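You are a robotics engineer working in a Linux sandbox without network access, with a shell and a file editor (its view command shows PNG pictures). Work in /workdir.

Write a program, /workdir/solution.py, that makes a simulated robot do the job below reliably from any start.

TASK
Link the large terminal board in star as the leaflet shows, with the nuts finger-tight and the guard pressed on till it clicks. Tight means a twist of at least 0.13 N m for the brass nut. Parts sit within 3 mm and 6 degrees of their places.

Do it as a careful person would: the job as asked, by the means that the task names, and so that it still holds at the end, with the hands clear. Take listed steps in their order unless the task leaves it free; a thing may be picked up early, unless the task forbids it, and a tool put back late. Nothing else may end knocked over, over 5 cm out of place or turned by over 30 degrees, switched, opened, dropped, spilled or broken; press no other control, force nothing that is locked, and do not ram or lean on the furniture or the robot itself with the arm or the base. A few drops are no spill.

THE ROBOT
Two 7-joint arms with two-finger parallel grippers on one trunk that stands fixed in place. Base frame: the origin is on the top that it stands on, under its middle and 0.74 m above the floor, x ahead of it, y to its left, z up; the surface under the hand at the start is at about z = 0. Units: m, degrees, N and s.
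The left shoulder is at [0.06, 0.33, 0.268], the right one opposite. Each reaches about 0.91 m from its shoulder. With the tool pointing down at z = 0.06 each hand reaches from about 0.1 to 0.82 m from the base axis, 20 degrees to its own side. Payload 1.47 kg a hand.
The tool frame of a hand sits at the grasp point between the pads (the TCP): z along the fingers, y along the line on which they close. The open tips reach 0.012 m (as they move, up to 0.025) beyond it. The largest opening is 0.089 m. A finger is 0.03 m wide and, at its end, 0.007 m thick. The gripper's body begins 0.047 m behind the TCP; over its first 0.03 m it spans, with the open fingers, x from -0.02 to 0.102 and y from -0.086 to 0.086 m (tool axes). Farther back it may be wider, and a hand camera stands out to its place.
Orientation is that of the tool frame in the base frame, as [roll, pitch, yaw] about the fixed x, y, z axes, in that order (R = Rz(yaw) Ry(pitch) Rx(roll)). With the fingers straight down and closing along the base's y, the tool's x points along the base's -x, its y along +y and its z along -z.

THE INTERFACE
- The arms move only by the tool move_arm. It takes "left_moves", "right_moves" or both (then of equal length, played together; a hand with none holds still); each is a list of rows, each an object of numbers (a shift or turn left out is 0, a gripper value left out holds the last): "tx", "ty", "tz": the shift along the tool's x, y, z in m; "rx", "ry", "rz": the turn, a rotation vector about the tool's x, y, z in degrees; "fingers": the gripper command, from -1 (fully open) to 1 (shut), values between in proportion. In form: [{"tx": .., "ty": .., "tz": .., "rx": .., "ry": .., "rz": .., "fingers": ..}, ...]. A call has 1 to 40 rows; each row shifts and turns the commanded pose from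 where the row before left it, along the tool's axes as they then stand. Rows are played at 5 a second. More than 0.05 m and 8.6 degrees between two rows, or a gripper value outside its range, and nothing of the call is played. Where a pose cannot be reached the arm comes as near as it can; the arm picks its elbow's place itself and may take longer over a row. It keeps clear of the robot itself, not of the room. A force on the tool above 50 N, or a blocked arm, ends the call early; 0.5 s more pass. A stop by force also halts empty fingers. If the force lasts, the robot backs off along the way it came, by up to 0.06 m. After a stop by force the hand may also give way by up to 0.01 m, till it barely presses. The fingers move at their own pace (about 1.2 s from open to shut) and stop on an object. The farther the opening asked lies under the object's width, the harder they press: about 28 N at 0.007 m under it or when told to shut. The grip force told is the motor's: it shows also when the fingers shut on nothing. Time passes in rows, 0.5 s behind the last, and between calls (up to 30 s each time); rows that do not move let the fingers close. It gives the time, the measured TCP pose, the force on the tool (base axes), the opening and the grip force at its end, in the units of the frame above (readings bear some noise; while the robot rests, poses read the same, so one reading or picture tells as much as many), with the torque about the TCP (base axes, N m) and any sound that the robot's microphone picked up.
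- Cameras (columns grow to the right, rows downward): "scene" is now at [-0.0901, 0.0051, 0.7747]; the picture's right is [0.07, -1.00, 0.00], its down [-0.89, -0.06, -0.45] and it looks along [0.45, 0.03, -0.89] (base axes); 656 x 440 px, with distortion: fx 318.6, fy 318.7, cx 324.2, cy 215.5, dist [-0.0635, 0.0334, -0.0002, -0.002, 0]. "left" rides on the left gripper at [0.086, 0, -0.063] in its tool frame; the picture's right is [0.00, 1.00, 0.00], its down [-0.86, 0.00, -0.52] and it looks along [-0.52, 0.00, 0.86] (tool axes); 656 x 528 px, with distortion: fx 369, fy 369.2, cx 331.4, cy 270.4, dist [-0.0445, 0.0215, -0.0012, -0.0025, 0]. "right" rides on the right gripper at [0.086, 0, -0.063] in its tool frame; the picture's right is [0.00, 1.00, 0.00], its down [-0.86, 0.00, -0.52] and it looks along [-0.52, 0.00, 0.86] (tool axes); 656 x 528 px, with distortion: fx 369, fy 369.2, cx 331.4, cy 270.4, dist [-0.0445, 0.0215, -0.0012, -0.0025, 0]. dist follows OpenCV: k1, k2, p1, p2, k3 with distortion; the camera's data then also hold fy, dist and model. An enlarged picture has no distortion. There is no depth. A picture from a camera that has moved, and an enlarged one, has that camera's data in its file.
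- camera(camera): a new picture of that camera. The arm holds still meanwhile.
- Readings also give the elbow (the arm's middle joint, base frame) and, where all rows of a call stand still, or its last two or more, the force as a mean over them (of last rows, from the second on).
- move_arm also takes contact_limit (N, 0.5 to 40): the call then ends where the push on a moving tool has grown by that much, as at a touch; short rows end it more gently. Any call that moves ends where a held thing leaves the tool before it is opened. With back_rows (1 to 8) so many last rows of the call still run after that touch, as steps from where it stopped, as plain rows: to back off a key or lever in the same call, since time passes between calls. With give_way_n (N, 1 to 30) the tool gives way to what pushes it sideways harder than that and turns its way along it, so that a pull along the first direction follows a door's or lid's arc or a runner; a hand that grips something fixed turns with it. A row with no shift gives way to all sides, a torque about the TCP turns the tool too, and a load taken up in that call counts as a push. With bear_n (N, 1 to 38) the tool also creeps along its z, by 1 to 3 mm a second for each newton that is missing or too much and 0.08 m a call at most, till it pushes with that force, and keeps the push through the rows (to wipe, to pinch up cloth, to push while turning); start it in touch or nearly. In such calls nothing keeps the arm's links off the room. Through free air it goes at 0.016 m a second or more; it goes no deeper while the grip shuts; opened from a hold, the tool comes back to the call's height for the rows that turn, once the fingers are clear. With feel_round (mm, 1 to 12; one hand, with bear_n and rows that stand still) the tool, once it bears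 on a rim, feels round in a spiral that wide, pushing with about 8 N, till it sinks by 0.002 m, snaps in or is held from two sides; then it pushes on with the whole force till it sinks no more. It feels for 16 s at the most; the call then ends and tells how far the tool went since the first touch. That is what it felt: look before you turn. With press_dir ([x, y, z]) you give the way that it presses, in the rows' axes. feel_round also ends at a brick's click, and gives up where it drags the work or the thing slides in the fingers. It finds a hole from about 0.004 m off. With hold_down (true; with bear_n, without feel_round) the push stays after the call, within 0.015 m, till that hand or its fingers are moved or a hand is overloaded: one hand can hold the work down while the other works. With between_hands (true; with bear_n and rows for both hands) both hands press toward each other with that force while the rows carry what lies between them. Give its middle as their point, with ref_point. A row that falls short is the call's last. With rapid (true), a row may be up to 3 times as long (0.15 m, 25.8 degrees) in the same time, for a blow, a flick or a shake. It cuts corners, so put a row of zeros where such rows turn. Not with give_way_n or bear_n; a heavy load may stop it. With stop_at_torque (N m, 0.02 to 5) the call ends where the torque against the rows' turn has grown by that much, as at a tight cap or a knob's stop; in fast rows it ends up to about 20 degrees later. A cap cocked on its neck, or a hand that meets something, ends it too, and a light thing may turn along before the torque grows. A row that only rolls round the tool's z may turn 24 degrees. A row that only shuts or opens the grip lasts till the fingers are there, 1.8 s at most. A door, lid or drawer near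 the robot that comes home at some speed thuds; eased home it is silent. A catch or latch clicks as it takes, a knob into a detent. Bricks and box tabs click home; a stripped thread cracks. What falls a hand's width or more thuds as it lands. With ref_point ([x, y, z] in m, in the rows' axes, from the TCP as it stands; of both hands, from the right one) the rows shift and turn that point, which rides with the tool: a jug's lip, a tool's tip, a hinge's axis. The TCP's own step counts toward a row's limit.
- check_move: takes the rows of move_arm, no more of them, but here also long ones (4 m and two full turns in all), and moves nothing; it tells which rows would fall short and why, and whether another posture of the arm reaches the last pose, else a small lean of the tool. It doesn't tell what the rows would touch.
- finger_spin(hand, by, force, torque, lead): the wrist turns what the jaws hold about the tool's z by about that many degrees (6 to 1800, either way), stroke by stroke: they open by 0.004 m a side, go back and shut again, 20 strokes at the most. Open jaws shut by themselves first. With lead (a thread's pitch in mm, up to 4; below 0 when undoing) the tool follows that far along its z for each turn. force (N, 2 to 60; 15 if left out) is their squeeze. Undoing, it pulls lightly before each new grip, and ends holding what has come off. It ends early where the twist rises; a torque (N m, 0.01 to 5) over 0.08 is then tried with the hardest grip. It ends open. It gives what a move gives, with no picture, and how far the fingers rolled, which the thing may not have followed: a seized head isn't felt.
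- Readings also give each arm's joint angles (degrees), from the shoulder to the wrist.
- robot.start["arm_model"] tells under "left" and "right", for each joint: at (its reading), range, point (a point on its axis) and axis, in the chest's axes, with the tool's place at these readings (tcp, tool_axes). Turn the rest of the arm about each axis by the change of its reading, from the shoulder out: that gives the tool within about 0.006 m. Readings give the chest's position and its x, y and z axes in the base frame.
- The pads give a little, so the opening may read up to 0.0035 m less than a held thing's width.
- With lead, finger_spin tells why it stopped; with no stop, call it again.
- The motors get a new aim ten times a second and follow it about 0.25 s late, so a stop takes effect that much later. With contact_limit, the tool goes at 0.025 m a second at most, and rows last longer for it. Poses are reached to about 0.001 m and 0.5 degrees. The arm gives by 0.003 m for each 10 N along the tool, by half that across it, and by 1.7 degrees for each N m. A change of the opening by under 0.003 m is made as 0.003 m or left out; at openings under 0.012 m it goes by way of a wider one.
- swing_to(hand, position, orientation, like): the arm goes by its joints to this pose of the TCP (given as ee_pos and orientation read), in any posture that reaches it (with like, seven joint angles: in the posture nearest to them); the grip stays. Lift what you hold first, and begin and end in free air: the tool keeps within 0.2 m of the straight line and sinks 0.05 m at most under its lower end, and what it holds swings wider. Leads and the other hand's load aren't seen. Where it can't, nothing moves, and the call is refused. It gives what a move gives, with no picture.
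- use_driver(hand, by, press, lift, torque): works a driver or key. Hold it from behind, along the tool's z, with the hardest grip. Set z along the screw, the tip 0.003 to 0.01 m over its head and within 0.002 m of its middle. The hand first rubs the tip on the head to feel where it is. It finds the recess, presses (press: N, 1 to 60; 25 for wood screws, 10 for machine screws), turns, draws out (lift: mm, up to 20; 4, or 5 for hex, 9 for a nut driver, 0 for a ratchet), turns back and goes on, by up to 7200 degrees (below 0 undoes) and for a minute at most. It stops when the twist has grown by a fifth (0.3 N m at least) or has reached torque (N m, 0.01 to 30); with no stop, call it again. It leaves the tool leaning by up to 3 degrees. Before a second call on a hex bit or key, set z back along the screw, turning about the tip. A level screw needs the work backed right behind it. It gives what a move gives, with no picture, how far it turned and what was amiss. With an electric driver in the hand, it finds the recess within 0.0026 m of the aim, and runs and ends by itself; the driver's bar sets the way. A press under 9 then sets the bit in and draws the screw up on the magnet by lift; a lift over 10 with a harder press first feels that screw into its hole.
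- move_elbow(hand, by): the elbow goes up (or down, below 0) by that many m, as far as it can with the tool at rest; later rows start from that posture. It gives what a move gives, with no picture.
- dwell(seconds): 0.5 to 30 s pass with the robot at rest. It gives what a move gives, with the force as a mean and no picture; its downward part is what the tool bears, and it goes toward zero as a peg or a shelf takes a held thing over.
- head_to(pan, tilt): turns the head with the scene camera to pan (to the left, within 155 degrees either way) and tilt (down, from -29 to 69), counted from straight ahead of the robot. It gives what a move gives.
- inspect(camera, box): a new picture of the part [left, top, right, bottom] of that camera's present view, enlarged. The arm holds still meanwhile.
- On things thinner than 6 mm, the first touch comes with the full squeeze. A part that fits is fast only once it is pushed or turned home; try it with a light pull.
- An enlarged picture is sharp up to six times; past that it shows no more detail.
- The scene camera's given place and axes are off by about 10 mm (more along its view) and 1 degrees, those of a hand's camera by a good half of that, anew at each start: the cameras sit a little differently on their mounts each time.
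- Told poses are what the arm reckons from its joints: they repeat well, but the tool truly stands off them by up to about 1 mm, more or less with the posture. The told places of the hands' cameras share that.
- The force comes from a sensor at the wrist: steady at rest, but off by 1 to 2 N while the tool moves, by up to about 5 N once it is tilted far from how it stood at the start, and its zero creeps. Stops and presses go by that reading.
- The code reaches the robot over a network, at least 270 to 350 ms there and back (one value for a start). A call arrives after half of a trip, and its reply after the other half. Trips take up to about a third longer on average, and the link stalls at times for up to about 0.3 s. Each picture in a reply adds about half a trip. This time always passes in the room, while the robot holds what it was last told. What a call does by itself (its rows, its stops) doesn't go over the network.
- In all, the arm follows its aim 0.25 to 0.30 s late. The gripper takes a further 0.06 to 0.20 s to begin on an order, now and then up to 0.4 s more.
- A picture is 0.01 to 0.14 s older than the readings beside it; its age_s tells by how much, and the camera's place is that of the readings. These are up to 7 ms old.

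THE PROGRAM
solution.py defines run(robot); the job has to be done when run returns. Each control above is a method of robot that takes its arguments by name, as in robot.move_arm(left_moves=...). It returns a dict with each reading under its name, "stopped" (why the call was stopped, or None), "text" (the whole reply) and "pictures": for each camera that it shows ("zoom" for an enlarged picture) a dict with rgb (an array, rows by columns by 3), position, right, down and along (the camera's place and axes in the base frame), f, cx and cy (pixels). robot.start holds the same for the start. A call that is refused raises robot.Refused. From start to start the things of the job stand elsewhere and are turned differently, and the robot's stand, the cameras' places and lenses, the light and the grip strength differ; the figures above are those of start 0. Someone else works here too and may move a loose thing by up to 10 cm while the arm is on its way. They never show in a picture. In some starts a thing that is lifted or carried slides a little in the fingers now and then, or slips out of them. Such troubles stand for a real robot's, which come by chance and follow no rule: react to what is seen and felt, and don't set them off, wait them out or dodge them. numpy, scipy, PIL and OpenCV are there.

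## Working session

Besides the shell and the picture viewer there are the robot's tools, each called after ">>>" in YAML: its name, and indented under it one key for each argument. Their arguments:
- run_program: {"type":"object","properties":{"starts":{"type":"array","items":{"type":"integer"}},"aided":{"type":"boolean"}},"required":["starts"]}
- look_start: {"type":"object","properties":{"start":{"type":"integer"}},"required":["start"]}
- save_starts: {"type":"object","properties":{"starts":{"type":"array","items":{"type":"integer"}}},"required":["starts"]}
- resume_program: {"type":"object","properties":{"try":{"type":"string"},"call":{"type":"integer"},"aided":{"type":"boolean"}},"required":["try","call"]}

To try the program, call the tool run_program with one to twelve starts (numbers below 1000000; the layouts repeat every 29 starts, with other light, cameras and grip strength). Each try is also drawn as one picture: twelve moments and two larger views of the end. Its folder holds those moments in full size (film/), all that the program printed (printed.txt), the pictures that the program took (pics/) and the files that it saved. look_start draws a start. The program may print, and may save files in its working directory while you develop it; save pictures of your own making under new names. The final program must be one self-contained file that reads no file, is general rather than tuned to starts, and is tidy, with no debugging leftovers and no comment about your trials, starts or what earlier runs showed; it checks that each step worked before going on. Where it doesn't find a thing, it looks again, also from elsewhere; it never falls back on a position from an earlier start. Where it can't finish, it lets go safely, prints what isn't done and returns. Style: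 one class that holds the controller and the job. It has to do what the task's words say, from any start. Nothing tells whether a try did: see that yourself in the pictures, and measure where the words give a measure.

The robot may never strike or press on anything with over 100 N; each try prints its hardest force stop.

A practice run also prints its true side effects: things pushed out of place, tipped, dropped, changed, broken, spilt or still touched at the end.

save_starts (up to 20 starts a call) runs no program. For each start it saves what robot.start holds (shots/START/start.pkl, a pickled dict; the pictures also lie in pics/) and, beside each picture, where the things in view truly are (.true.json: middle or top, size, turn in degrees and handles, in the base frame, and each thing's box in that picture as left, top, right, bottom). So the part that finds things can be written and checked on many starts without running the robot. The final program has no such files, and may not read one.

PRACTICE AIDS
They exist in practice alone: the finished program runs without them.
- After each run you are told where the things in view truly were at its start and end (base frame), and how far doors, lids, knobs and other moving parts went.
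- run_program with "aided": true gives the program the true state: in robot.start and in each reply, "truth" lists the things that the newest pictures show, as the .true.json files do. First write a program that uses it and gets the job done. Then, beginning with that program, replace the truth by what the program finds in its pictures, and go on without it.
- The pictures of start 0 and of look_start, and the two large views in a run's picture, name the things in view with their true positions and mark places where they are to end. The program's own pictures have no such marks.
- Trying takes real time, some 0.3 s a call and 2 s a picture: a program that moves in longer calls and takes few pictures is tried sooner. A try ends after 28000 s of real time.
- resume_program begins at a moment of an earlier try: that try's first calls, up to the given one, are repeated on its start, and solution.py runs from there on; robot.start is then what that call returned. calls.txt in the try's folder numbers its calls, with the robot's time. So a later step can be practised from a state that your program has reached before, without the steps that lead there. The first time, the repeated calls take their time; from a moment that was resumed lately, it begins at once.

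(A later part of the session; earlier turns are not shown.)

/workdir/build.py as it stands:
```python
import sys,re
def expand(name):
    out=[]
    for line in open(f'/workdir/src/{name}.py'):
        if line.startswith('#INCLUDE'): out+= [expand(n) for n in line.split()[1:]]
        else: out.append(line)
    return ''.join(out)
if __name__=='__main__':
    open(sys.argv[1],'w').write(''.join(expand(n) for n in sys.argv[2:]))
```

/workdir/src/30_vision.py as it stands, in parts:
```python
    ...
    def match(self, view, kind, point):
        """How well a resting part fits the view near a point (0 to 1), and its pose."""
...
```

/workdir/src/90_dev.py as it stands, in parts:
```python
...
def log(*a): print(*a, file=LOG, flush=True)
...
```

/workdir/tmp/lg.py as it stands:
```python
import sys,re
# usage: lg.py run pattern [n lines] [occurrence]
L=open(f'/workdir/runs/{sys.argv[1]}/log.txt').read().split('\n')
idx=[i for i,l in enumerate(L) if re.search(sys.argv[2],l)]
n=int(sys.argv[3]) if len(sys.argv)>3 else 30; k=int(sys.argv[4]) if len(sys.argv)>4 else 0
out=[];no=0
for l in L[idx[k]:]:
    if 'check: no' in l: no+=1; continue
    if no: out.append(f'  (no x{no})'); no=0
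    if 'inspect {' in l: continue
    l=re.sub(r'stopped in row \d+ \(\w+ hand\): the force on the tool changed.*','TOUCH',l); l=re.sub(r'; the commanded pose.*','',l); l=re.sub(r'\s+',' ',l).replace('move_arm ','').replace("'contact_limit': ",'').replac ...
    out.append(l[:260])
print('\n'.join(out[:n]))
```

```bash
cd /workdir; python3 tmp/lg.py 014_start13 '> fit nut' 22; echo; python3 tmp/lg.py 014_start57 '< pick' 6;  echo; python3 tmp/lg.py 014_start56 '> fit nut' 200 1 | grep -v "swing\|\] F \[.*g88" | head -24;  cat > tmp/holds.py <<'E'
import glob,re,sys,numpy as np
for f in sorted(glob.glob(f'/workdir/runs/{sys.argv[1]}_*/log.txt')):
    L=open(f).read().split('\n'); 
    for l in L:
        m=re.match(r'< find_hold (\w+) = \[(.*?)\] was \[(.*?)\] err \[(.*?)\] yaw (\S+) tilt (\d+)',l)
        if m:
            a,b,e=(np.array(m[i].split(),float) for i in(2,3,4))
            if np.abs(a-b)[[0,2,4]].max()>2 or np.abs(e).max()>2.2 or int(m[6])>2: print(f.split('/')[3],m[1],a[[0,2,4]],b[[0,2,4]],'err',e,'tilt',m[6])
    print(f.split('/')[3],'feel',sum('feel_round' in l for l in L),'holds',sum('< find_hold' in l for l in L), 'picks',sum('< plan_grasp' in l for l in L),'surveys',sum('> survey' in l for l in L), 'maxerr', max([np.abs(np.array(m[1].split(),float)).max() for l in L for m in [re.match(r'< match \w+ = \[0\.[4-9].*err \[(.*?)\]',l)] if m]))
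E
python3 tmp/holds.py 014
```

```text
> fit nut [22.5 45. 52. 0. 0. 0. ]
> pick nut
< plan_grasp nut = [ 240.8 184.7 27. -174.6 0. 0. ] (0.5s)
 #73 t169 l [16] [ 242.1 165.5 102.6 -174.5 0.1 -0.6] F [-0.5 0.6 0.2] g88.8 
 #74 pic 'left'}
< match nut = [0.92, [239.8 185. 5. 5.1 0. 0. ]] err [-0.2 1. 0. ] yaw 0.1 tilt 0 (0.2s)
< plan_grasp nut = [ 239.8 185. 27. -174.9 0. 0. ] (0.4s)
 #77 t173 l [1] [ 239.9 184.4 101.4 -174.9 -0.1 0.3] F [-0.3 0.1 0.2] g29.3 
 #78 t177 l [3] {8} [ 240.1 185.3 47.7 -174.9 -0.2 -0.2] F [-0.3 0.3 0.1] g29.3 
 #79 t179 l [4] {8} [ 239.6 184.4 34.5 -175.1 0.1 0.3] F [-1.9 0.9 2.9] g29.3 ["TOUCH
 #80 t180 l [2] [ 240.1 185.7 102. -174.8 0.2 -0.1] F [-0.4 0.4 0.1] g29.3 
< plan_grasp nut = [ 239.8 185. 27. -174.9 0. 0. ] (0.4s)
 #82 t183 l [5] [ 241.1 164.4 102.2 -174.8 -0.3 -0.1] F [-0.5 0.3 0.2] g88.8 
 #83 pic 'left'}
< match nut = [0.91, [239.8 184.8 5. 5. 0. 0. ]] err [-0.2 0.8 0. ] yaw -0.0 tilt 0 (0.2s)
< plan_grasp nut = [ 239.8 184.8 27. -175. 0. 0. ] (0.4s)
 #86 t187 l [1] [ 240. 184.5 101.2 -174.9 0.2 0.1] F [-0.5 0.2 0.2] g29.6 
 #87 t190 l [3] {8} [ 240.3 185.2 47.6 -174.9 0.2 0.1] F [-0.6 0.6 0.3] g29.6 
 #88 t192 l [4] {8} [ 240.2 184.6 35. -175. -0.3 -0.2] F [-0.3 0.3 0.4] g29.6 ["TOUCH
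 #89 t193 l [2] [ 238.9 185.8 101.4 -175.4 0.3 0.2] F [-0.3 0. 0.1] g29.6 
< plan_grasp nut = [ 239.8 184.8 27. -175. 0. 0. ] (0.4s)
 #91 t196 l [5] [ 241.7 164. 102.5 -174.7 -0.3 -0.2] F [-0.5 0.1 0.3] g88.8 

< pick = [ 0. 0.4 -23.7 0.3 15.1 0.2] (2.5s)
> carry link [ 0. 0.4 -23.7 0.3 15.1 0.2] [22.5 0. 45.5 90. 0. 0. ]
 #62 t142 l [16] [202.4 174.7 149.7 165. -15.1 -0.1] F [-0.3 -0.4 -0.4] g12.0 ['stopped in row 6 (left hand): the held thing left the tool
< carry = None (0.0s)
 #63 t143 l [2] [201.8 174.8 200.7 164.9 -14.9 -0. ] F [-0.1 -0.5 -0.5] g12.0 
 #64 pic 'left'}

> fit nut [22.5 0. 52. 0. 0. 0. ]
> pick nut
  (no x4)
< plan_grasp nut = [218. 258.7 30. 171.8 -15. 0. ] (0.5s)
 #96 pic 'left'}
< match nut = [0.94, [216.9 258.6 5. 51.9 0. 0. ]] err [-0.1 0.6 0. ] yaw 0.9 tilt 0 (0.2s)
< plan_grasp nut = [215.4 258.9 30. 171.9 -15. 0. ] (0.4s)
 #99 t191 l [1] [214.7 258.7 104.2 171.6 -15. 0.3] F [-0.1 0.2 -0.4] g39.2 
 #100 t194 l [3] {8} [215.7 258.9 50.2 172.2 -15.2 -0.2] F [ 0.1 0.1 -0.3] g29.2 
 #101 t196 l [4] {8} [215.9 258.6 29.5 171.6 -14.6 0.3] F [ 0. 0.2 -0.3] g29.2 
 #102 t198 l [1] [215.8 258.7 29.5 171.6 -14.6 0.3] F [-0.2 0. -0.3] g16.8 
 #103 t200 l [3] {20} [215.6 258.9 52.2 171.6 -14.5 0.3] F [ 0. 0.4 -0.5] g16.8 
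< pick = [ -7.1 -0.3 -23.5 0.2 14.6 -0.2] (1.1s)
> carry nut [ -7.1 -0.3 -23.5 0.2 14.6 -0.2] [22.5 0. 61. 0. 0. 0. ]
 #105 t204 l [14] [333.3 -49.2 147.6 119.7 -15. 0.6] F [ 0. 0.1 -0.3] g16.8 
 #106 t206 l [2] {5} [332. -47.9 107.1 119.9 -14.9 0.2] F [ 0. 0. -0.3] g16.8 
< carry = [ 22.5 0. 61. 120. 0. 0. ] (0.0s)
> insert nut [ -7.1 -0.3 -23.5 0.2 14.6 -0.2] [ 22.5 0. 61. 120. 0. 0. ]
 #107 pic 'left'}
< fix_board = None board [310.2 -49. 0.2 -0. 0. 0. ] mount [ 3. -0.4 2.2 -0.4 -0.2 -0.1] (0.0s)
< find_hold nut = [ -6.5 0. -23.3 0. 14.3 0. ] was [ -7.1 -0.3 -23.5 0.2 14.6 -0.2] err [-0.9 0.8 -0. ] yaw -0.1 tilt 0 (0.8s)
 #109 t209 l [2] {8} [332.5 -48.8 96.5 120. -13.9 -0.1] F [-0.1 0. -0.2] g16.8 
 #110 t211 l [3] {4} [332. -48.9 88.7 120. -13.9 -0.1] F [-0.2 -0.1 -0.2] g16.8 ["TOUCH
 #111 t220 l [10] {'bear_n': 14, 'feel_round': 3} [331.2 -48.3 84.7 120.2 -12.5 -0.7] F [0. 0.2 0.5] g16.8 ['the left tool went since the first touch: [-0.0015, 0.0007, -0.0038]', 'stopped in row 10 (left hand): it sank and bears again, or is held from two sid
014_start10 barrier [ -2.6 -30.7  -7.5] [  0.  -33.5   0.2] err [4.1 0.  2. ] tilt 0
014_start10 barrier [ -5.5 -28.7 -12.4] [ -2.6 -30.7  -7.5] err [ 6.5 -0.1  5.3] tilt 7
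014_start10 barrier [ -1.1 -30.7  -2.4] [ -5.5 -28.7 -12.4] err [1.8 0.  3.1] tilt 11
014_start10 feel 7 holds 9 picks 14 surveys 1 maxerr 1.8
014_start13 feel 0 holds 1 picks 16 surveys 1 maxerr 1.0
014_start3 feel 2 holds 7 picks 14 surveys 1 maxerr 1.9
014_start31 feel 2 holds 7 picks 15 surveys 2 maxerr 1.2
014_start37 barrier [  0.9 -37.3   6.1] [ -0.1 -32.8   0.1] err [-1.9  0.3 -4.3] tilt 0
014_start37 guard [ -1.5 -29.3  14.7] [ -0.2 -27.1  15. ] err [ 0.1  0.3 -0.9] tilt 0
014_start37 feel 1 holds 7 picks 18 surveys 1 maxerr 1.2
014_start38 barrier [ -2.9 -36.6  14.5] [ -3.4 -36.7  15.1] err [-2.6 -0.2 -0.3] tilt 0
014_start38 barrier [  1.8 -43.5  24.3] [ -0.3 -41.9  28.1] err [-4.6  0.3 -0.5] tilt 0
014_start38 guard [ 41.8 -25.4  -0. ] [ 42.4 -23.2  -0.1] err [ 0.  -0.3 -1.7] tilt 0
014_start38 feel 2 holds 7 picks 14 surveys 1 maxerr 2.6
014_start4 link [ -0.1 -22.    0.3] [  0.  -21.2   0.2] err [-0.2  1.1 -2.5] tilt 1
014_start4 nut [  9.7 -23.3   0.7] [  8.1 -22.    0.5] err [-0.8  1.9 -2.3] tilt 1
014_start4 nut [  1.6 -25.6  -0.2] [ -0.3 -22.8   0. ] err [-0.2  3.  -2.8] tilt 0
014_start4 nut [  1.4 -23.3  -0.7] [  0.3 -22.3  -0.4] err [-0.1  2.8 -3.4] tilt 0
014_start4 feel 3 holds 7 picks 14 surveys 1 maxerr 2.3
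014_start5 guard [ -0.6 -30.2  -1.4] [  0.  -22.8   0.1] err [-0.3  0.6 -0.8] tilt 0
014_start5 feel 3 holds 7 picks 14 surveys 1 maxerr 2.1
014_start56 guard [-39.6 -23.5   0.4] [-41.8 -23.2   0.2] err [-0.4 -1.8 -0.8] tilt 0
014_start56 feel 3 holds 7 picks 21 surveys 9 maxerr 2.5
014_start57 barrier [  2.4 -44.8  32.1] [  0.1 -42.1  28. ] err [-3.6  0.6 -1.6] tilt 1
014_start57 feel 2 holds 6 picks 17 surveys 2 maxerr 2.4
014_start6 nut [ 10.  -22.7   0.3] [  7.8 -22.    0.2] err [-0.3  2.2 -0.5] tilt 0
014_start6 feel 2 holds 7 picks 15 surveys 1 maxerr 1.9
014_start7 feel 2 holds 7 picks 17 surveys 1 maxerr 1.8
```

```bash
cd /workdir && ls src && cat mk.sh && cat src/00_head.py src/01_const.py src/main.py
```

```text
00_head.py
01_const.py
10_geom.py
20_motion.py
30_vision.py
40_job.py
90_dev.py
91_quick.py
exp_collect.py
exp_reach.py
main.py
#!/bin/bash
cd /workdir
if [ "$1" = final ]; then python3 build.py solution.py 00_head 01_const main; else python3 build.py solution.py 00_head 01_const main 90_dev "$@"; fi
python3 -m py_compile solution.py && wc -l solution.py
"""Links the large terminal board in star: link, three nuts, two barriers, guard.

Lengths are in mm, angles in degrees, poses are 4 x 4 matrices in the base frame.
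Hand frame: at the TCP, y along the jaws' travel, z up the fingers, the camera on the -x side.
Part frame: at the part's middle, x along it, y across the faces that are gripped, z up.
Board frame: on the bench under the block's middle, x toward the row W2 U2 V2, z up.
"""
import itertools
import re

import cv2
import numpy as np
from scipy.optimize import least_squares
from scipy.spatial.transform import Rotation

SIDES = {"left": 1, "right": -1}
TOOL_TO_HAND = np.diag([-1.0, 1.0, -1.0, 1.0])
FULL_GAP = 88.8
TIP_REACH = ([0, 10, 22, 31, 40, 55, 70, FULL_GAP], [24.3, 25.1, 25.2, 24.8, 24.3, 22.0, 18.6, 12.2])
TIP = 25.0
TRAVEL_HEIGHT, HIGH = 150, 340
LEANS = (0, 15, -15, 28, -28, 42, -42)

# An arm comes and goes tucked in. Postures at the side: the hand's distance from the shoulder, and the joint angles.
SIDEWAYS = 76
TUCKED = (280, [-SIDEWAYS, -38, 0, 128, 0, 90, 0])
PARKED = (410, [80, 10, -155, 110, 3, 85, -5])

# The board: where its studs and slots are, what is solid, and the marks that the cameras fix it by.
STUD_ROW, STUD_PITCH, SLOT_X, BLOCK_TOP = 22.5, 45.0, -25.0, 36.3
BOARD_SOLIDS = [(-90, 90, -128, 128, 0, 12), (-79, 79, -97, 97, 0, 39), (-96, -79, -58, 58, 0, 36),
                (-12, 12, 92, 122, 0, 52), (-12, 12, -122, -92, 0, 52), (-33, 33, -56, 56, 0, 61)]
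BACK_WALL = [(440, 900, -900, 900, 0, 900), (320, 900, -900, 900, 330, 900)]
LABELS = {"W2": (46.1, 45), "U2": (46.1, 0), "V2": (46.1, -45), "U1": (-47, 45), "V1": (-47, 0), "W1": (-47, -45)}
LETTER_WIDTH = {"W": 9.44, "U": 7.22, "V": 6.67}
STROKES = {"W": [[(-4, -3.3), (-2.05, 3), (0, -3.1), (2.05, 3), (4, -3.3)]],
           "U": [[(-2.3, -3.2), (-2.3, 1), (-1.6, 2.5), (0, 2.9), (1.6, 2.5), (2.3, 1), (2.3, -3.2)]],
           "V": [[(-2.5, -3.3), (0, 3), (2.5, -3.3)]],
           "1": [[(-1.6, -2), (0.25, -3.1), (0.25, 2.7)], [(-1.6, 2.75), (2, 2.75)]],
           "2": [[(-1.8, -1.8), (-1.4, -2.7), (0, -3.1), (1.3, -2.7), (1.7, -1.55), (1.1, -0.35), (-1.4, 1.7),
                  (-1.9, 2.7), (2, 2.7)]]}
LID_HOLES = [(x, y, 38.2) for x in (72, -72) for y in (90.1, -90.1)]
MARK_PIXEL = 0.25

# The leaflet: its sheet in a frame at the middle of its foot, and its dark drawings (y, z, half sizes, darkness).
LEAFLET_LEAN = 29.0
LEAFLET_SHEET = (0, 3, -210, 210, 0, 302)
LEAFLET_INK = [(-129, 68, 67, 53, 1.0), (22, 74, 55, 30, 1.0), (150, 202, 38, 22, 1.0), (-153, 181, 48, 40, 0.6),
               (50, 188, 38, 22, 0.4), (-54, 187, 38, 22, 0.4), (150, 53, 38, 22, 0.4), (25, 283, 170, 10, 0.5)]

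# The loose parts. hue: direction of the colour; lying: pitch, roll and height of the middle in each way to rest;
# tip: height of the fingertips; shifts: places to grip along it; entry: how far above its seat it meets the board;
# stand: the fixture that it waits in, and sunk: how deep.
PARTS = {
    "link": dict(size=(112, 22, 3), hue=78, period=180, lying=[(0, 0, 17.5), (0, 0, 1.5)], tip=-4.5, shifts=(0,),
                 entry=17, push=4, stand=[(-60, 60, -28, 28, -17.5, -13), (19, 25, -20, 20, -17.5, -2), (-25, -19, -20, 20, -17.5, -2)]),
    "nut": dict(size=(19.6, 17, 10), hue=78, period=60, lying=[(0, 0, 5)], tip=-3, shifts=(0, 8, -8), entry=5, push=4),
    "barrier": dict(size=(40, 4, 48), hue=165, period=180, lying=[(0, 0, 30)], tip=8, shifts=(0, 8, -8),
                    entry=13, push=11, stand=[(-26, 26, -8, 8, -30, -12), (-32, 32, -24, 24, -30, -24)], sunk=13),
    "guard": dict(size=(121, 31, 31), hue=47, period=180, lying=[(0, 0, 15.5)], tip=-2, shifts=(0, 42, -42), entry=25, push=4),
}

# The leaflet's steps: the part, and its place in the board frame (x, y, z, yaw).
STEPS = [("link", (STUD_ROW, 0, 45.5, 90)),
         *[("nut", (STUD_ROW, y, 52, 0)) for y in (STUD_PITCH, 0, -STUD_PITCH)],
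         *[("barrier", (SLOT_X, y, 60, 0)) for y in (STUD_PITCH / 2, -STUD_PITCH / 2)],
         ("guard", (STUD_ROW, 0, 51.5, 90))]
THREAD_PITCH, THREAD_LENGTH, TIGHT = 1.5, 9.0, 0.2


class StarLinker:
    """The controller and the job."""

    def __init__(self, robot):
        self.robot, self.reading, self.heard = robot, robot.start, []
        self.shoulder = {side: 1000 * np.array(robot.start["arm_model"][side]["point"][0][:2]) for side in SIDES}
        self.mount_error = {camera: np.eye(4) for camera in ("scene", *SIDES)}
        self.marks, self.shapes = self.make_marks(), self.make_shapes()
        self.side, self.board = None, None
        self.furniture, self.stands, self.loose, self.fitted = [], [], [], []

#INCLUDE 10_geom 20_motion 30_vision 40_job


def run(robot):
    StarLinker(robot).run()
```

```bash
cd /workdir && cat src/10_geom.py src/20_motion.py
```

```text
    # ------------------------------------------------------------------ geometry

    @staticmethod
    def pose(x=0.0, y=0.0, z=0.0, yaw=0.0, pitch=0.0, roll=0.0):
        out = np.eye(4)
        out[:3, :3] = Rotation.from_euler("ZYX", [yaw, pitch, roll], degrees=True).as_matrix()
        out[:3, 3] = x, y, z
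        return out

    @staticmethod
    def coords(pose):
        """The inverse of pose(): x, y, z, yaw, pitch, roll."""
        return np.r_[pose[:3, 3], Rotation.from_matrix(pose[:3, :3]).as_euler("ZYX", degrees=True)]

    @staticmethod
    def apply(pose, points):
        return np.asarray(points, float) @ pose[:3, :3].T + pose[:3, 3]

    @staticmethod
    def wrap(angle, period=360):
        return (angle + period / 2) % period - period / 2

    def raised(self, pose, by):
        return self.pose(z=by) @ pose

    @staticmethod
    def box_points(bounds, spacing=np.inf):
        """Points on the surface of a box (x0, x1, y0, y1, z0, z1); by default its corners."""
        bounds = np.reshape(bounds, (3, 2))
        axes = [np.linspace(a, b, 2 + int(abs(b - a) / spacing)) for a, b in bounds]
        points = np.array(list(itertools.product(*axes)))
        return points[(points[:, :, None] == bounds).any(axis=(1, 2))]

    def box_distance(self, points, frame, bounds):
        """Signed distance of points from a box that is given in a frame."""
        local = self.apply(np.linalg.inv(frame), points)
        out = np.maximum(np.array(bounds[0::2]) - local, local - np.array(bounds[1::2]))
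        return np.linalg.norm(np.maximum(out, 0), axis=-1) + np.minimum(out.max(axis=-1), 0)

    @staticmethod
    def finger_boxes(gap):
        """Pad, backing and knuckle of both fingers in the hand frame."""
        tip = -np.interp(gap, *TIP_REACH)
        pieces = [(15, 0, 7, 0, 42), (9, 7, 13, 8, 44), (16, 0, 20, 41, 58), (9, 15, 35, 50, 70), (9, 15, 52, 62, 95)]
        return [(-half, half, *sorted((s * (gap / 2 + y0), s * min(gap / 2 + y1, 86))), tip + z0, tip + z1)
                for half, y0, y1, z0, z1 in pieces for s in (1, -1)]

    def hand_points(self, gap):
        """Points on the fingers, and points on the gripper's body, camera and wrist."""
        body = [(-104, 22, -52, 52, 47, 77), (-104, 40, -55, 55, 77, 125), (-50, 50, -55, 55, 125, 290)]
        return (np.vstack([self.box_points(b, 9) for b in self.finger_boxes(gap)]),
                np.vstack([self.box_points(b, 22) for b in body]))

    # -------------------------------------------------------------------- motion

    def call(self, control, **arguments):
        """Runs a control of the robot and keeps its readings."""
        self.reading = getattr(self.robot, control)(**arguments)
        self.heard += re.findall(r"heard: (.*)", self.reading["text"])
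        return self.reading["stopped"]

    def hand(self, side):
        roll, pitch, yaw = self.reading[side + "_orientation"]
        return self.pose(*1000 * np.array(self.reading[side + "_ee_pos"]), yaw, pitch, roll) @ TOOL_TO_HAND

    def gap(self, side):
        return 1000 * self.reading[side + "_grip_width"]

    def force(self, side):
        return np.array(self.reading[side + "_wrist_force"])

    def polar(self, side, pose):
        """Distance and bearing of a pose from a shoulder."""
        x, y = pose[:2, 3] - self.shoulder[side]
        return np.hypot(x, y), np.degrees(np.arctan2(y, x))

    def twist(self, side, pose):
        """The wrist's roll at a hand pose, 0 with the camera facing away from the shoulder."""
        return self.wrap(self.coords(pose)[3] - self.polar(side, pose)[1] - 180)

    def path(self, side, stops, step=35.0, turn=8.0):
        """Hand poses from the present one through the stops, never turning past the wrist's end."""
        knots = []
        for stop in [self.hand(side), *stops]:
            twist = self.twist(side, stop)
            if not knots:
                joint = SIDES[side] * self.reading[side + "_joint angles"][6]
                twist = joint + self.wrap(twist - joint)
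            knot = self.coords(stop)
            knot[3] = twist + self.polar(side, stop)[1] + 180
            if knots and abs(self.wrap(knot[3] - knots[-1][3])) < 12:
                knot[3] = knots[-1][3] + self.wrap(knot[3] - knots[-1][3])
            knots.append(knot)
        poses = [self.pose(*knots[0])]
        for a, b in zip(knots, knots[1:]):
            count = int(np.ceil(max(np.linalg.norm((b - a)[:3]) / step, np.linalg.norm((b - a)[3:]) / turn, 1e-6)))
            poses += [self.pose(*(a + (b - a) * (i + 1) / count)) for i in range(count)]
        return poses

    @staticmethod
    def rows(poses):
        """The rows of move_arm that lead along hand poses."""
        out = []
        for a, b in zip(poses, poses[1:]):
            step = TOOL_TO_HAND @ np.linalg.inv(a) @ b @ TOOL_TO_HAND
            values = [*step[:3, 3] / 1000, *Rotation.from_matrix(step[:3, :3]).as_rotvec(degrees=True)]
            out.append(dict(zip(("tx", "ty", "tz", "rx", "ry", "rz"), map(float, values))))
        return out

    @staticmethod
    def jaws(gap):
        """A row that drives the jaws to an opening."""
        return {"fingers": float(np.clip(1 - 2 * gap / FULL_GAP, -1, 1))}

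    def play(self, side, rows, **options):
        """Plays rows; returns why they were stopped, or None."""
        for first in range(0, len(rows), 40):
            stopped = self.call("move_arm", **{side + "_moves": rows[first:first + 40]}, **options)
            if stopped:
                return stopped
        return None

    def move(self, side, *stops, gap=None, step=35.0, **options):
        rows = self.rows(self.path(side, stops, step))
        if gap is not None:
            rows[0].update(self.jaws(gap))
        return self.play(side, rows, **options)

    def set_gap(self, side, gap):
        self.play(side, [self.jaws(gap)])
        return self.gap(side)

    def reachable(self, side, stops):
        rows = self.rows(self.path(side, stops, step=400.0, turn=90.0))
        return "every row is in reach" in self.robot.check_move(**{side + "_moves": rows})["text"]

    def around(self, side, distance, bearing, z, twist=0.0):
        """An upright hand pose, given from the shoulder."""
        x, y = self.shoulder[side] + distance * np.array([np.cos(np.radians(bearing)), np.sin(np.radians(bearing))])
        return self.pose(x, y, z, bearing + 180 + twist)

    def routes(self, side, goal, height):
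        """Ways from the present hand pose to another: straight over, round the shoulder, and both higher up."""
        for level, round_about in itertools.product((height, HIGH), (False, True)):
            up, over = (self.raised(p, max(0, level - p[2, 3])) for p in (self.hand(side), goal))
            a, b = (np.array([*self.polar(side, p), p[2, 3], self.twist(side, p)]) for p in (up, over))
            knots = [a + share * (b - a) for share in (0.25, 0.5, 0.75) if round_about]
            yield [up, *[self.around(side, max(knot[0], 260), *knot[1:]) for knot in knots], over, goal]

    def clearance(self, poses, gap, solids):
        """How near the fingers come to solids at hand poses, and how near the rest of the hand comes."""
        points = [np.vstack([self.apply(pose, part) for pose in poses]) for part in self.hand_points(gap)]
        return [min(self.box_distance(part, *solid).min() for solid in solids) for part in points]

    def route(self, side, goal, height=TRAVEL_HEIGHT, onward=()):
        """Stops that lead to a pose through free air, with further poses in reach from there; None if there are none."""
        for stops in self.routes(side, goal, height):
            poses = [pose for pose in self.path(side, stops[:-1], 60, 25) if pose[2, 3] > height - 1]
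            if min(self.clearance(poses, FULL_GAP, self.solids())) > 15 and self.reachable(side, [*stops, *onward]):
                return stops
        return None

    def lower(self, side, goal, contact, limit):
        """Goes straight down to a pose, aiming anew above the height where it may meet something; tells of a touch."""
        here = self.hand(side)[2, 3] - goal[2, 3]
        return bool(self.move(side, self.raised(goal, here), self.raised(goal, min(here, contact + 6)), contact_limit=8)
                    or self.move(side, self.raised(goal, contact + 2), goal, step=6, contact_limit=limit))

    def rise(self, side, height=TRAVEL_HEIGHT):
        hand = self.hand(side)
        return self.move(side, self.raised(hand, height - hand[2, 3])) if hand[2, 3] < height - 1 else None

    def swing(self, side, posture):
        """Changes the posture of an arm that is out at its side; straight, if the joints find no way."""
        distance, joints = posture
        goal = self.around(side, distance, SIDEWAYS * SIDES[side], 360)
        yaw, pitch, roll = self.coords(goal @ TOOL_TO_HAND)[3:]
        try:
            self.call("swing_to", hand=side, position=list(goal[:3, 3] / 1000), orientation=[roll, pitch, yaw], like=joints)
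        except self.robot.Refused:
            self.move(side, goal)

    def sweep(self, side, bearing):
        """Tucks an arm in, high over the bench, and turns it about its shoulder."""
        self.rise(side)
        start = self.polar(side, self.hand(side))[1], np.clip(self.twist(side, self.hand(side)), -150, 150)
        knots = np.linspace(start, (bearing * SIDES[side], 0), 7)
        self.move(side, *[self.around(side, TUCKED[0], heading, 360, twist) for heading, twist in knots])
        if np.linalg.norm(self.hand(side)[:2, 3] - self.around(side, TUCKED[0], bearing * SIDES[side], 360)[:2, 3]) > 30:
            raise RuntimeError(f"the {side} arm is held up")

    def park(self, side):
        """Takes an arm out of the other arm's way and out of the scene camera's view."""
        self.sweep(side, SIDEWAYS)
        self.swing(side, PARKED)

    def use(self, side):
        """Leaves the bench to one arm, or with None to neither."""
        if side != self.side:
            if self.side:
                self.park(self.side)
            self.side = side
            if side:
                self.swing(side, TUCKED)
                self.sweep(side, -25)
```

```bash
cd /workdir && cat src/30_vision.py
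```

```text
    # -------------------------------------------------------------------- vision

    def look(self, camera, box=None):
        """A view: an undistorted picture with its lens and the told pose of its camera."""
        if box is None:
            picture = self.robot.camera(camera=camera)["pictures"][camera]
        else:
            picture = self.robot.inspect(camera=camera, box=box)["pictures"]["zoom"]
        lens = np.array([[picture["f"], 0, picture["cx"]], [0, picture.get("fy", picture["f"]), picture["cy"]], [0, 0, 1]])
        rgb = np.ascontiguousarray(picture["rgb"], np.uint8)
        if "dist" in picture:
            rgb = cv2.undistort(rgb, lens, np.array(picture["dist"], float))
        return dict(camera=camera, rgb=rgb.astype(np.float32), lens=lens, told=self.told_eye(picture))

    @staticmethod
    def told_eye(picture):
        eye = np.eye(4)
        eye[:3, :3] = Rotation.from_matrix(np.array([picture["right"], picture["down"], picture["along"]]).T).as_matrix()
        eye[:3, 3] = 1000 * np.array(picture["position"])
        return eye

    def eye(self, view):
        return view["told"] @ self.mount_error[view["camera"]]

    def project(self, view, points):
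        seen = self.apply(np.linalg.inv(self.eye(view)), points) @ view["lens"].T
        return seen[..., :2] / np.maximum(seen[..., 2:], 1e-3)

    def on_level(self, view, pixel, z):
        """The point at a height that a pixel looks at."""
        eye = self.eye(view)
        ray = eye[:3, :3] @ np.linalg.solve(view["lens"], [*pixel, 1.0])
        return eye[:3, 3] + ray * (z - eye[2, 3]) / ray[2]

    def scale(self, view, point):
        """Pixels per mm at a point."""
        return view["lens"][0, 0] / max(self.apply(np.linalg.inv(self.eye(view)), point)[2], 1.0)

    def enlarge(self, view, point, radius):
        """An enlarged view of the surroundings of a point; the view itself if that gains little."""
        height, width = view["rgb"].shape[:2]
        half = np.array([width / height, 1]) * max(radius * self.scale(view, point), height / 12)
        if half[1] > height / 2.8:
            return view
        middle = np.clip(self.project(view, point), half, [width, height] - half)
        return self.look(view["camera"], [int(round(v)) for v in (*middle - half, *middle + half)])

    @staticmethod
    def sample(image, pixels):
        pixels = np.asarray(pixels, np.float32)
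        return cv2.remap(image, pixels[..., 0], pixels[..., 1], cv2.INTER_LINEAR, borderMode=cv2.BORDER_REPLICATE)

    def flatten(self, view, frame, half_x, half_y, pixel):
        """The plane z = 0 of a frame as a picture with x up and y to the left, its points, and what of it is in view."""
        xs, ys = (np.arange(round(half / pixel), -round(half / pixel) - 1, -1) * pixel for half in (half_x, half_y))
        points = self.apply(frame, np.stack(np.broadcast_arrays(xs[:, None], ys[None], 0.0), axis=-1))
        pixels = self.project(view, points)
        return self.sample(view["rgb"], pixels), points, self.in_picture(view, pixels)

    @staticmethod
    def in_picture(view, pixels):
        return ((pixels > 2) & (pixels < np.array(view["rgb"].shape[1::-1]) - 3)).all(axis=-1)

    @staticmethod
    def chroma(rgb):
        """Redness and yellowness, which shadows change little."""
        red, green, blue = np.moveaxis(rgb, -1, 0)
        return np.stack([red - green, (red + green) / 2 - blue], axis=-1) / (red + green + blue + 30)[..., None]

    @staticmethod
    def tint(chroma, hue):
        """How strongly colours point along a hue."""
        along = chroma @ np.array([np.cos(np.radians(hue)), np.sin(np.radians(hue))], np.float32)
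        across = chroma @ np.array([-np.sin(np.radians(hue)), np.cos(np.radians(hue))], np.float32)
        return np.clip(along - 1.5 * np.abs(across), 0, 0.16)

    def hidden_by(self, view, solids):
        """A mask of the pixels that boxes, each given with its frame, cover."""
        mask = np.zeros(view["rgb"].shape[:2], np.uint8)
        for frame, bounds in solids:
            points = self.apply(frame, self.box_points(bounds, 40))
            points = points[self.apply(np.linalg.inv(self.eye(view)), points)[:, 2] > 20]
            if len(points) > 2:
                cv2.fillConvexPoly(mask, cv2.convexHull(self.project(view, points).astype(np.int32)), 1)
        return mask

    # -------------------------------------------------------- board and leaflet

    def find_board(self, view):
        """The board's rough pose, by the blue box around its brown block; None if it is not in view."""
        pixel = 4.0
        rgb, points, seen = self.flatten(view, self.pose(400, 0, 36), 420, 600, pixel)
        chroma = self.chroma(rgb)
        chroma -= np.median(chroma[seen], axis=0)
        colour = np.clip(chroma.sum(axis=-1), -0.2, 0.1) * seen
        x, y = np.meshgrid(*[np.arange(36, -37, -1) * pixel] * 2, indexing="ij")
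        best = (0.5, None)
        for yaw in range(-90, 90, 3):
            local = self.apply(self.pose(yaw=-yaw), np.stack([x, y, 0 * x], axis=-1))
            block, box = ((np.abs(local[..., :2]) < half).all(axis=-1) for half in ((53, 70), (79, 97)))
            fit = cv2.matchTemplate(colour, (1.6 * block - box).astype(np.float32), cv2.TM_CCOEFF_NORMED)
            _, score, _, (column, row) = cv2.minMaxLoc(fit)
            if score > best[0]:
                best = (score, self.pose(*points[row + 36, column + 36, :2], yaw=yaw))
        return best[1]

    def find_leaflet(self, view):
        """The frame of the leaflet's sheet, by the pattern of its drawings; None if it is not in view."""
        pixel = 5.0
        z, y = np.meshgrid(np.arange(300, -1, -pixel), np.arange(205, -206, -pixel), indexing="ij")
        ink = sum(dark * ((abs(y - y0) < wide) & (abs(z - z0) < high)) for y0, z0, wide, high, dark in LEAFLET_INK)
        grey = np.log(cv2.GaussianBlur(view["rgb"].sum(axis=-1), (0, 0), 1) + 30)
        strip = np.stack(np.broadcast_arrays(0.0, np.arange(650, -651, -pixel), z[:, :1]), axis=-1)
        best = (0.45, None)
        for ahead, yaw in itertools.product(range(60, 460, 8), range(-36, 37, 3)):
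            frame = self.pose(*self.board[:2, 3], yaw=yaw) @ self.pose(ahead, pitch=LEAFLET_LEAN)
            shown = self.sample(grey, self.project(view, self.apply(frame, strip)))
            _, score, _, (column, _) = cv2.minMaxLoc(cv2.matchTemplate(shown, -ink.astype(np.float32), cv2.TM_CCOEFF_NORMED))
            if score > best[0]:
                best = (score, frame @ self.pose(y=650 - 205 - column * pixel))
        return best[1]

    def make_marks(self):
        """The board's labels and lid screw holes: place in the board frame, picture from above, colour weights."""
        marks, fine = [], 20
        for text, (x, y) in LABELS.items():
            canvas = np.zeros((int(9.25 * fine), int(18.25 * fine)), np.uint8)
            for character, shift in zip(text, (-2.9, LETTER_WIDTH[text[0]] / 2 - 0.1)):
                lines = [np.int32((np.array(line) + (9.125 + shift, 4.625)) * fine) for line in STROKES[character]]
                cv2.polylines(canvas, lines, False, 255, int(1.25 * fine))
            marks.append(((x, y, BLOCK_TOP), canvas, (0, 0.5, 0.5)))
        for hole in LID_HOLES:
            canvas = np.full((int(10.25 * fine),) * 2, 255, np.uint8)
            marks.append((hole, cv2.circle(canvas, (len(canvas) // 2,) * 2, int(2.7 * fine), 0, -1), (0, 0.3, 0.7)))
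        shrink = 1 / (fine * MARK_PIXEL)
        return [(np.array(place, float), cv2.GaussianBlur(cv2.resize(canvas, None, None, shrink, shrink, cv2.INTER_AREA)
                                                          .astype(np.float32), (0, 0), 1), np.float32(weights))
                for place, canvas, weights in marks]

    def sight_marks(self, view, board, reach):
        """The marks that a view shows within a reach of their places: board points and pixels."""
        maps = []
        for place, template, weights in self.marks:
            half = reach + (np.array(template.shape) // 2) * MARK_PIXEL
            rgb, _, seen = self.flatten(view, board @ self.pose(*place), *half, MARK_PIXEL)
            fit = cv2.matchTemplate(rgb @ weights, template, cv2.TM_CCOEFF_NORMED)
            whole = cv2.matchTemplate(np.float32(~seen), np.ones_like(template), cv2.TM_CCORR) < 0.1 * template.size
            maps.append(np.maximum(fit, 0) * whole)
        slack = np.ones((int(2 * min(reach, 5) / MARK_PIXEL) + 1,) * 2, np.uint8)
        votes = cv2.blur(sum(cv2.dilate(fit, slack) ** 4 for fit in maps), (9, 9))
        near = cv2.dilate(np.uint8(votes == votes.max()), slack) if reach > 5 else 1
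        places, pixels = [], []
        for (place, _, _), fit in zip(self.marks, maps):
            _, score, _, (column, row) = cv2.minMaxLoc(fit * near)
            if score > 0.72 and 0 < row < len(fit) - 1 and 0 < column < len(fit) - 1:
                peak = [row + self.vertex(*fit[row - 1:row + 2, column]), column + self.vertex(*fit[row, column - 1:column + 2])]
                shift = (len(fit) // 2 - np.array(peak)) * MARK_PIXEL
                places.append(place)
                pixels.append(self.project(view, self.apply(board, place + [*shift, 0])))
        return np.reshape(places, (-1, 3)), np.reshape(pixels, (-1, 2))

    @staticmethod
    def vertex(before, peak, after):
        """Where between its neighbours the top of a sampled peak lies."""
        return np.clip((after - before) / np.maximum(2 * (2 * peak - before - after), 1e-6), -0.5, 0.5)

    def adjust(self, sightings, board_spread, mount_spread=(1e-3,) * 6):
        """Fits the board's pose and the camera's seat on its hand to sighted marks; gives the typical miss in pixels."""
        camera, board = sightings[0][0]["camera"], self.board
        spread = np.r_[board_spread, mount_spread]
        mount = self.mount_error[camera]

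        def misses(change):
            self.board = board @ self.pose(*change[:4])
            self.mount_error[camera] = mount @ self.pose(*change[4:])
            return np.concatenate([(self.project(view, self.apply(self.board, places)) - pixels).ravel()
                                   for view, places, pixels in sightings])

        result = least_squares(lambda u: np.r_[misses(u * spread), 0.5 * u], np.zeros(10), loss="soft_l1", f_scale=0.7)
        return np.median(np.abs(misses(result.x * spread)))

    # ----------------------------------------------------------------- the parts

    def make_shapes(self):
        """For each kind of part: the corners of its convex pieces, and the edges that show on its top."""
        def ring(radius, z, x=0.0, count=24):
            angles = np.linspace(0, 2 * np.pi, count + 1)
            return np.c_[x + radius * np.cos(angles), radius * np.sin(angles), np.full(count + 1, z)]

        def sides(*loops):
            return np.concatenate([np.stack([loop[:-1], loop[1:]], axis=1) for loop in loops])

        guard = self.box_points((-60.3, 60.3, -15.5, 15.5, -15.5, 15.5))
        barrier = np.vstack([self.box_points((-20, 20, -2, 2, -24, 19)), self.box_points((-15, 15, -2, 2, -24, 24))])
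        return {
            "link": ([np.vstack([ring(11, z, x) for z in (-1.5, 1.5) for x in (-45, 45)])],
                     sides(*[ring(5.35, 1.5, x, 16) for x in (-45, 0, 45)])),
            "nut": ([np.vstack([ring(8.4, z) for z in (-5, 5)]), np.vstack([ring(9.8, z, count=6) for z in (-4.2, 3.9)])],
                    sides(ring(8.4, 5), ring(6.35, 5))),
            "barrier": ([barrier], barrier[[[1, 3], [9, 11], [13, 15], [5, 7]]]),
            "guard": ([guard], sides(guard[[1, 3, 7, 5, 1]])),
        }

    def edge_points(self, view, kind, pose, resting):
        """Points on the part's outline and top edges, and a second set a little farther along each edge."""
        def dots(segments):
            for a, b in segments:
                length = np.linalg.norm(b - a)
                count = max(1, round(np.sqrt(length) * 1.6)) if length > 0.1 else 0
                for i in range(count):
                    yield a + (b - a) * (i + 0.5) / count, a + (b - a) * ((i + 0.5) / count + 0.1 / length)

        def pixels(points):
            return np.float32(self.project(view, self.apply(pose, points)))

        pieces, lines = self.shapes[kind]
        hulls = [corners[cv2.convexHull(pixels(corners), returnPoints=False).ravel()] for corners in pieces]
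        pairs = list(dots(lines))
        for hull in hulls:
            others = [pixels(other) for other in hulls if other is not hull]
            pairs += [pair for pair in dots(zip(hull, np.roll(hull, 1, axis=0)))
                      if all(cv2.pointPolygonTest(other, pixels(pair[0]).tolist(), False) < 0 for other in others)]
        pairs = np.array(pairs)
        if resting and "sunk" in PARTS[kind] and pose[2, 2] > 0.9:
            pairs = pairs[pairs[:, 0, 2] > PARTS[kind]["sunk"] - PARTS[kind]["size"][2] / 2]
        return pairs[:, 0], pairs[:, 1]

    def features(self, rgb):
        light = np.log(rgb.sum(axis=-1, keepdims=True) + 60)
        return cv2.GaussianBlur(np.dstack([7 * self.chroma(rgb), light]), (0, 0), 0.8)

    def edge_pixels(self, view, pose, points, onward):
        """Where edge points lie in the picture, and the edges' normals there."""
        pixels = self.project(view, self.apply(pose, points))
        along = self.project(view, self.apply(pose, onward)) - pixels
        return pixels, along[:, ::-1] * (1, -1) / np.linalg.norm(along, axis=1, keepdims=True)

    def scan(self, view, kind, pose, resting, axes, step):
        """The few best poses out of a grid round a pose; axes gives the values for x, y, z, yaw, pitch and roll."""
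        grid = np.array(list(itertools.product(*axes)), float)
        points, onward = self.edge_points(view, kind, pose, resting)
        normals = np.float32(self.edge_pixels(view, pose, points, onward)[1])
        shrink = min(1.0, 1.6 / (step * self.scale(view, pose[:3, 3])))
        features = self.features(cv2.resize(view["rgb"], None, None, shrink, shrink, cv2.INTER_AREA))
        turns = Rotation.from_euler("ZYX", grid[:, 3:], degrees=True).as_matrix()
        pixels = self.project(view, self.apply(pose, points @ turns.transpose(0, 2, 1) + grid[:, None, :3]))
        pixels = (pixels + 0.5) * shrink - 0.5
        contrast = np.linalg.norm(self.sample(features, pixels + normals) - self.sample(features, pixels - normals), axis=-1)
        score, best = (contrast / (contrast + 0.25)).mean(axis=1), []
        for _ in range(3):
            best.append(pose @ self.pose(*grid[score.argmax()]))
            score[np.linalg.norm(pixels - pixels[score.argmax()], axis=-1).mean(axis=1) < 1.5] = -1
        return best

    def refine(self, view, kind, pose, resting, spread, reach):
        """Draws a part's pose onto the edges in a view. Gives the share of its edges that show there, and the pose."""
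        if "features" not in view:
            view["features"] = self.features(view["rgb"])
        spread, unknown, moved = np.array(spread, float), np.zeros(6), pose
        scale = self.scale(view, pose[:3, 3])
        tight = max(0.25 * scale, 0.9)
        for width in np.geomspace(max(reach * scale, tight), tight, 4):
            points, onward = self.edge_points(view, kind, moved, resting)
            pixels, normals = self.edge_pixels(view, moved, points, onward)
            offsets = np.arange(-np.ceil(2 * width) - 1, np.ceil(2 * width) + 1.5)
            line = pixels[:, None] + normals[:, None] * offsets[:, None]
            inner, outer = (self.sample(view["features"], line + s * normals[:, None]) for s in (-1, 1))
            contrast = np.linalg.norm(outer - inner, axis=-1) * self.in_picture(view, line)
            middle = contrast[:, 1:-1]
            peaks = (middle >= contrast[:, :-2]) & (middle >= contrast[:, 2:])
            merit = peaks * middle / (middle + 0.25) * np.exp(-0.5 * (offsets[1:-1] / width) ** 2)
            index, rows = merit.argmax(axis=1) + 1, np.arange(len(points))
            found = offsets[index] + self.vertex(*(contrast[rows, index + i] for i in (-1, 0, 1)))
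            weight = np.clip(contrast[rows, index] / 0.08 - 0.5, 0, 1) * peaks.any(axis=1)

            def misses(u):
                shift = self.project(view, self.apply(pose @ self.pose(*u * spread), points)) - pixels
                return weight * ((shift * normals).sum(axis=1) - found) * 2 / width

            def tempered(u):
                miss = misses(u)
                return np.r_[np.sign(miss) * np.sqrt(np.log1p(miss ** 2)), 0.7 * u]

            unknown = least_squares(tempered, unknown, max_nfev=8).x
            moved = pose @ self.pose(*unknown * spread)
        return float(np.mean(weight * np.exp(-0.25 * misses(unknown) ** 2))), moved

    def spot(self, view, kind, solids):
        """Points on the bench, outside of given solids, that have a part's colour; the likeliest first."""
        part, pixel = PARTS[kind], 2.0
        frame = self.pose(self.board[0, 3] + 30, 0, part["lying"][0][2])
        rgb, points, seen = self.flatten(view, frame, 400, 620, pixel)
        chroma = self.chroma(rgb)
        ground = cv2.medianBlur(np.uint8(np.clip(np.dstack([chroma, chroma[..., 0]]) * 400 + 128, 0, 255)), 61)
        free = seen & (self.sample(self.hidden_by(view, solids), self.project(view, points)) == 0)
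        tint = self.tint(chroma - (ground[..., :2] - np.float32(127.5)) / 400, part["hue"]) * free
        strength = cv2.GaussianBlur(tint, (0, 0), max(part["size"]) / 4.5 / pixel)
        peaks = np.argwhere((strength == cv2.dilate(strength, np.ones((9, 9), np.uint8))) & (strength > 0.012))
        return [points[row, column] for row, column in sorted(peaks, key=lambda p: -strength[tuple(p)])]

    def match(self, view, kind, point):
        """How well a resting part fits the view near a point (0 to 1), and its pose."""
        part = PARTS[kind]
        length, scale = max(part["size"]), self.scale(view, point)
        shrink = min(1.0, 70 / (length * scale))
        chroma = self.chroma(cv2.resize(view["rgb"], None, None, shrink, shrink, cv2.INTER_AREA))
        tint = np.pad(self.tint(chroma - np.median(chroma, axis=(0, 1)), part["hue"]), 1)
        half, reach = int(0.8 * length * scale * shrink), int((0.3 * length + 4) * scale * shrink)
        fits = []
        for pitch, roll, z in part["lying"]:
            pixel, tried = self.project(view, point), []
            for _ in range(2):
                centre, tried = self.on_level(view, pixel, z), []
                window = cv2.getRectSubPix(tint, (2 * (half + reach) + 1,) * 2, tuple((pixel + 0.5) * shrink + 0.5))
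                for yaw in range(0, 180 if pitch else part["period"], 5):
                    corners = self.apply(self.pose(*centre, yaw, pitch, roll), np.vstack(self.shapes[kind][0]))
                    if "sunk" in part and not roll:
                        corners[:, 2] = np.maximum(corners[:, 2], corners[:, 2].min() + part["sunk"])
                    outline = cv2.convexHull(np.int32(((self.project(view, corners) - pixel) * shrink + half) * 16))
                    shape = cv2.fillConvexPoly(np.zeros((2 * half + 1,) * 2, np.float32), outline, 1, cv2.LINE_8, 4)
                    _, score, _, place = cv2.minMaxLoc(cv2.matchTemplate(window, shape, cv2.TM_CCOEFF_NORMED))
                    tried.append((score, yaw, pixel + (np.array(place) - reach) / shrink))
                score, yaw, pixel = max(tried, key=lambda entry: entry[0])
            rough, step = self.pose(*self.on_level(view, pixel, z), yaw), 0.4 + length / 110
            shifts, turns = np.arange(-4, 5) * step, np.arange(-5, 6) * min(6, 115 * step / length)
            along = np.arange(-10, 11) * step if length > 100 else shifts
            for start in self.scan(view, kind, rough, True, (along, shifts, [0], turns, [0], [0]), step):
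                share, pose = self.refine(view, kind, start, True, (5, 5, 0, 10, 0, 0), step)
                fits.append((share * min(1.0, max(score, 0) / 0.65) ** 2, pose))
        return max(fits, key=lambda fit: fit[0])
```

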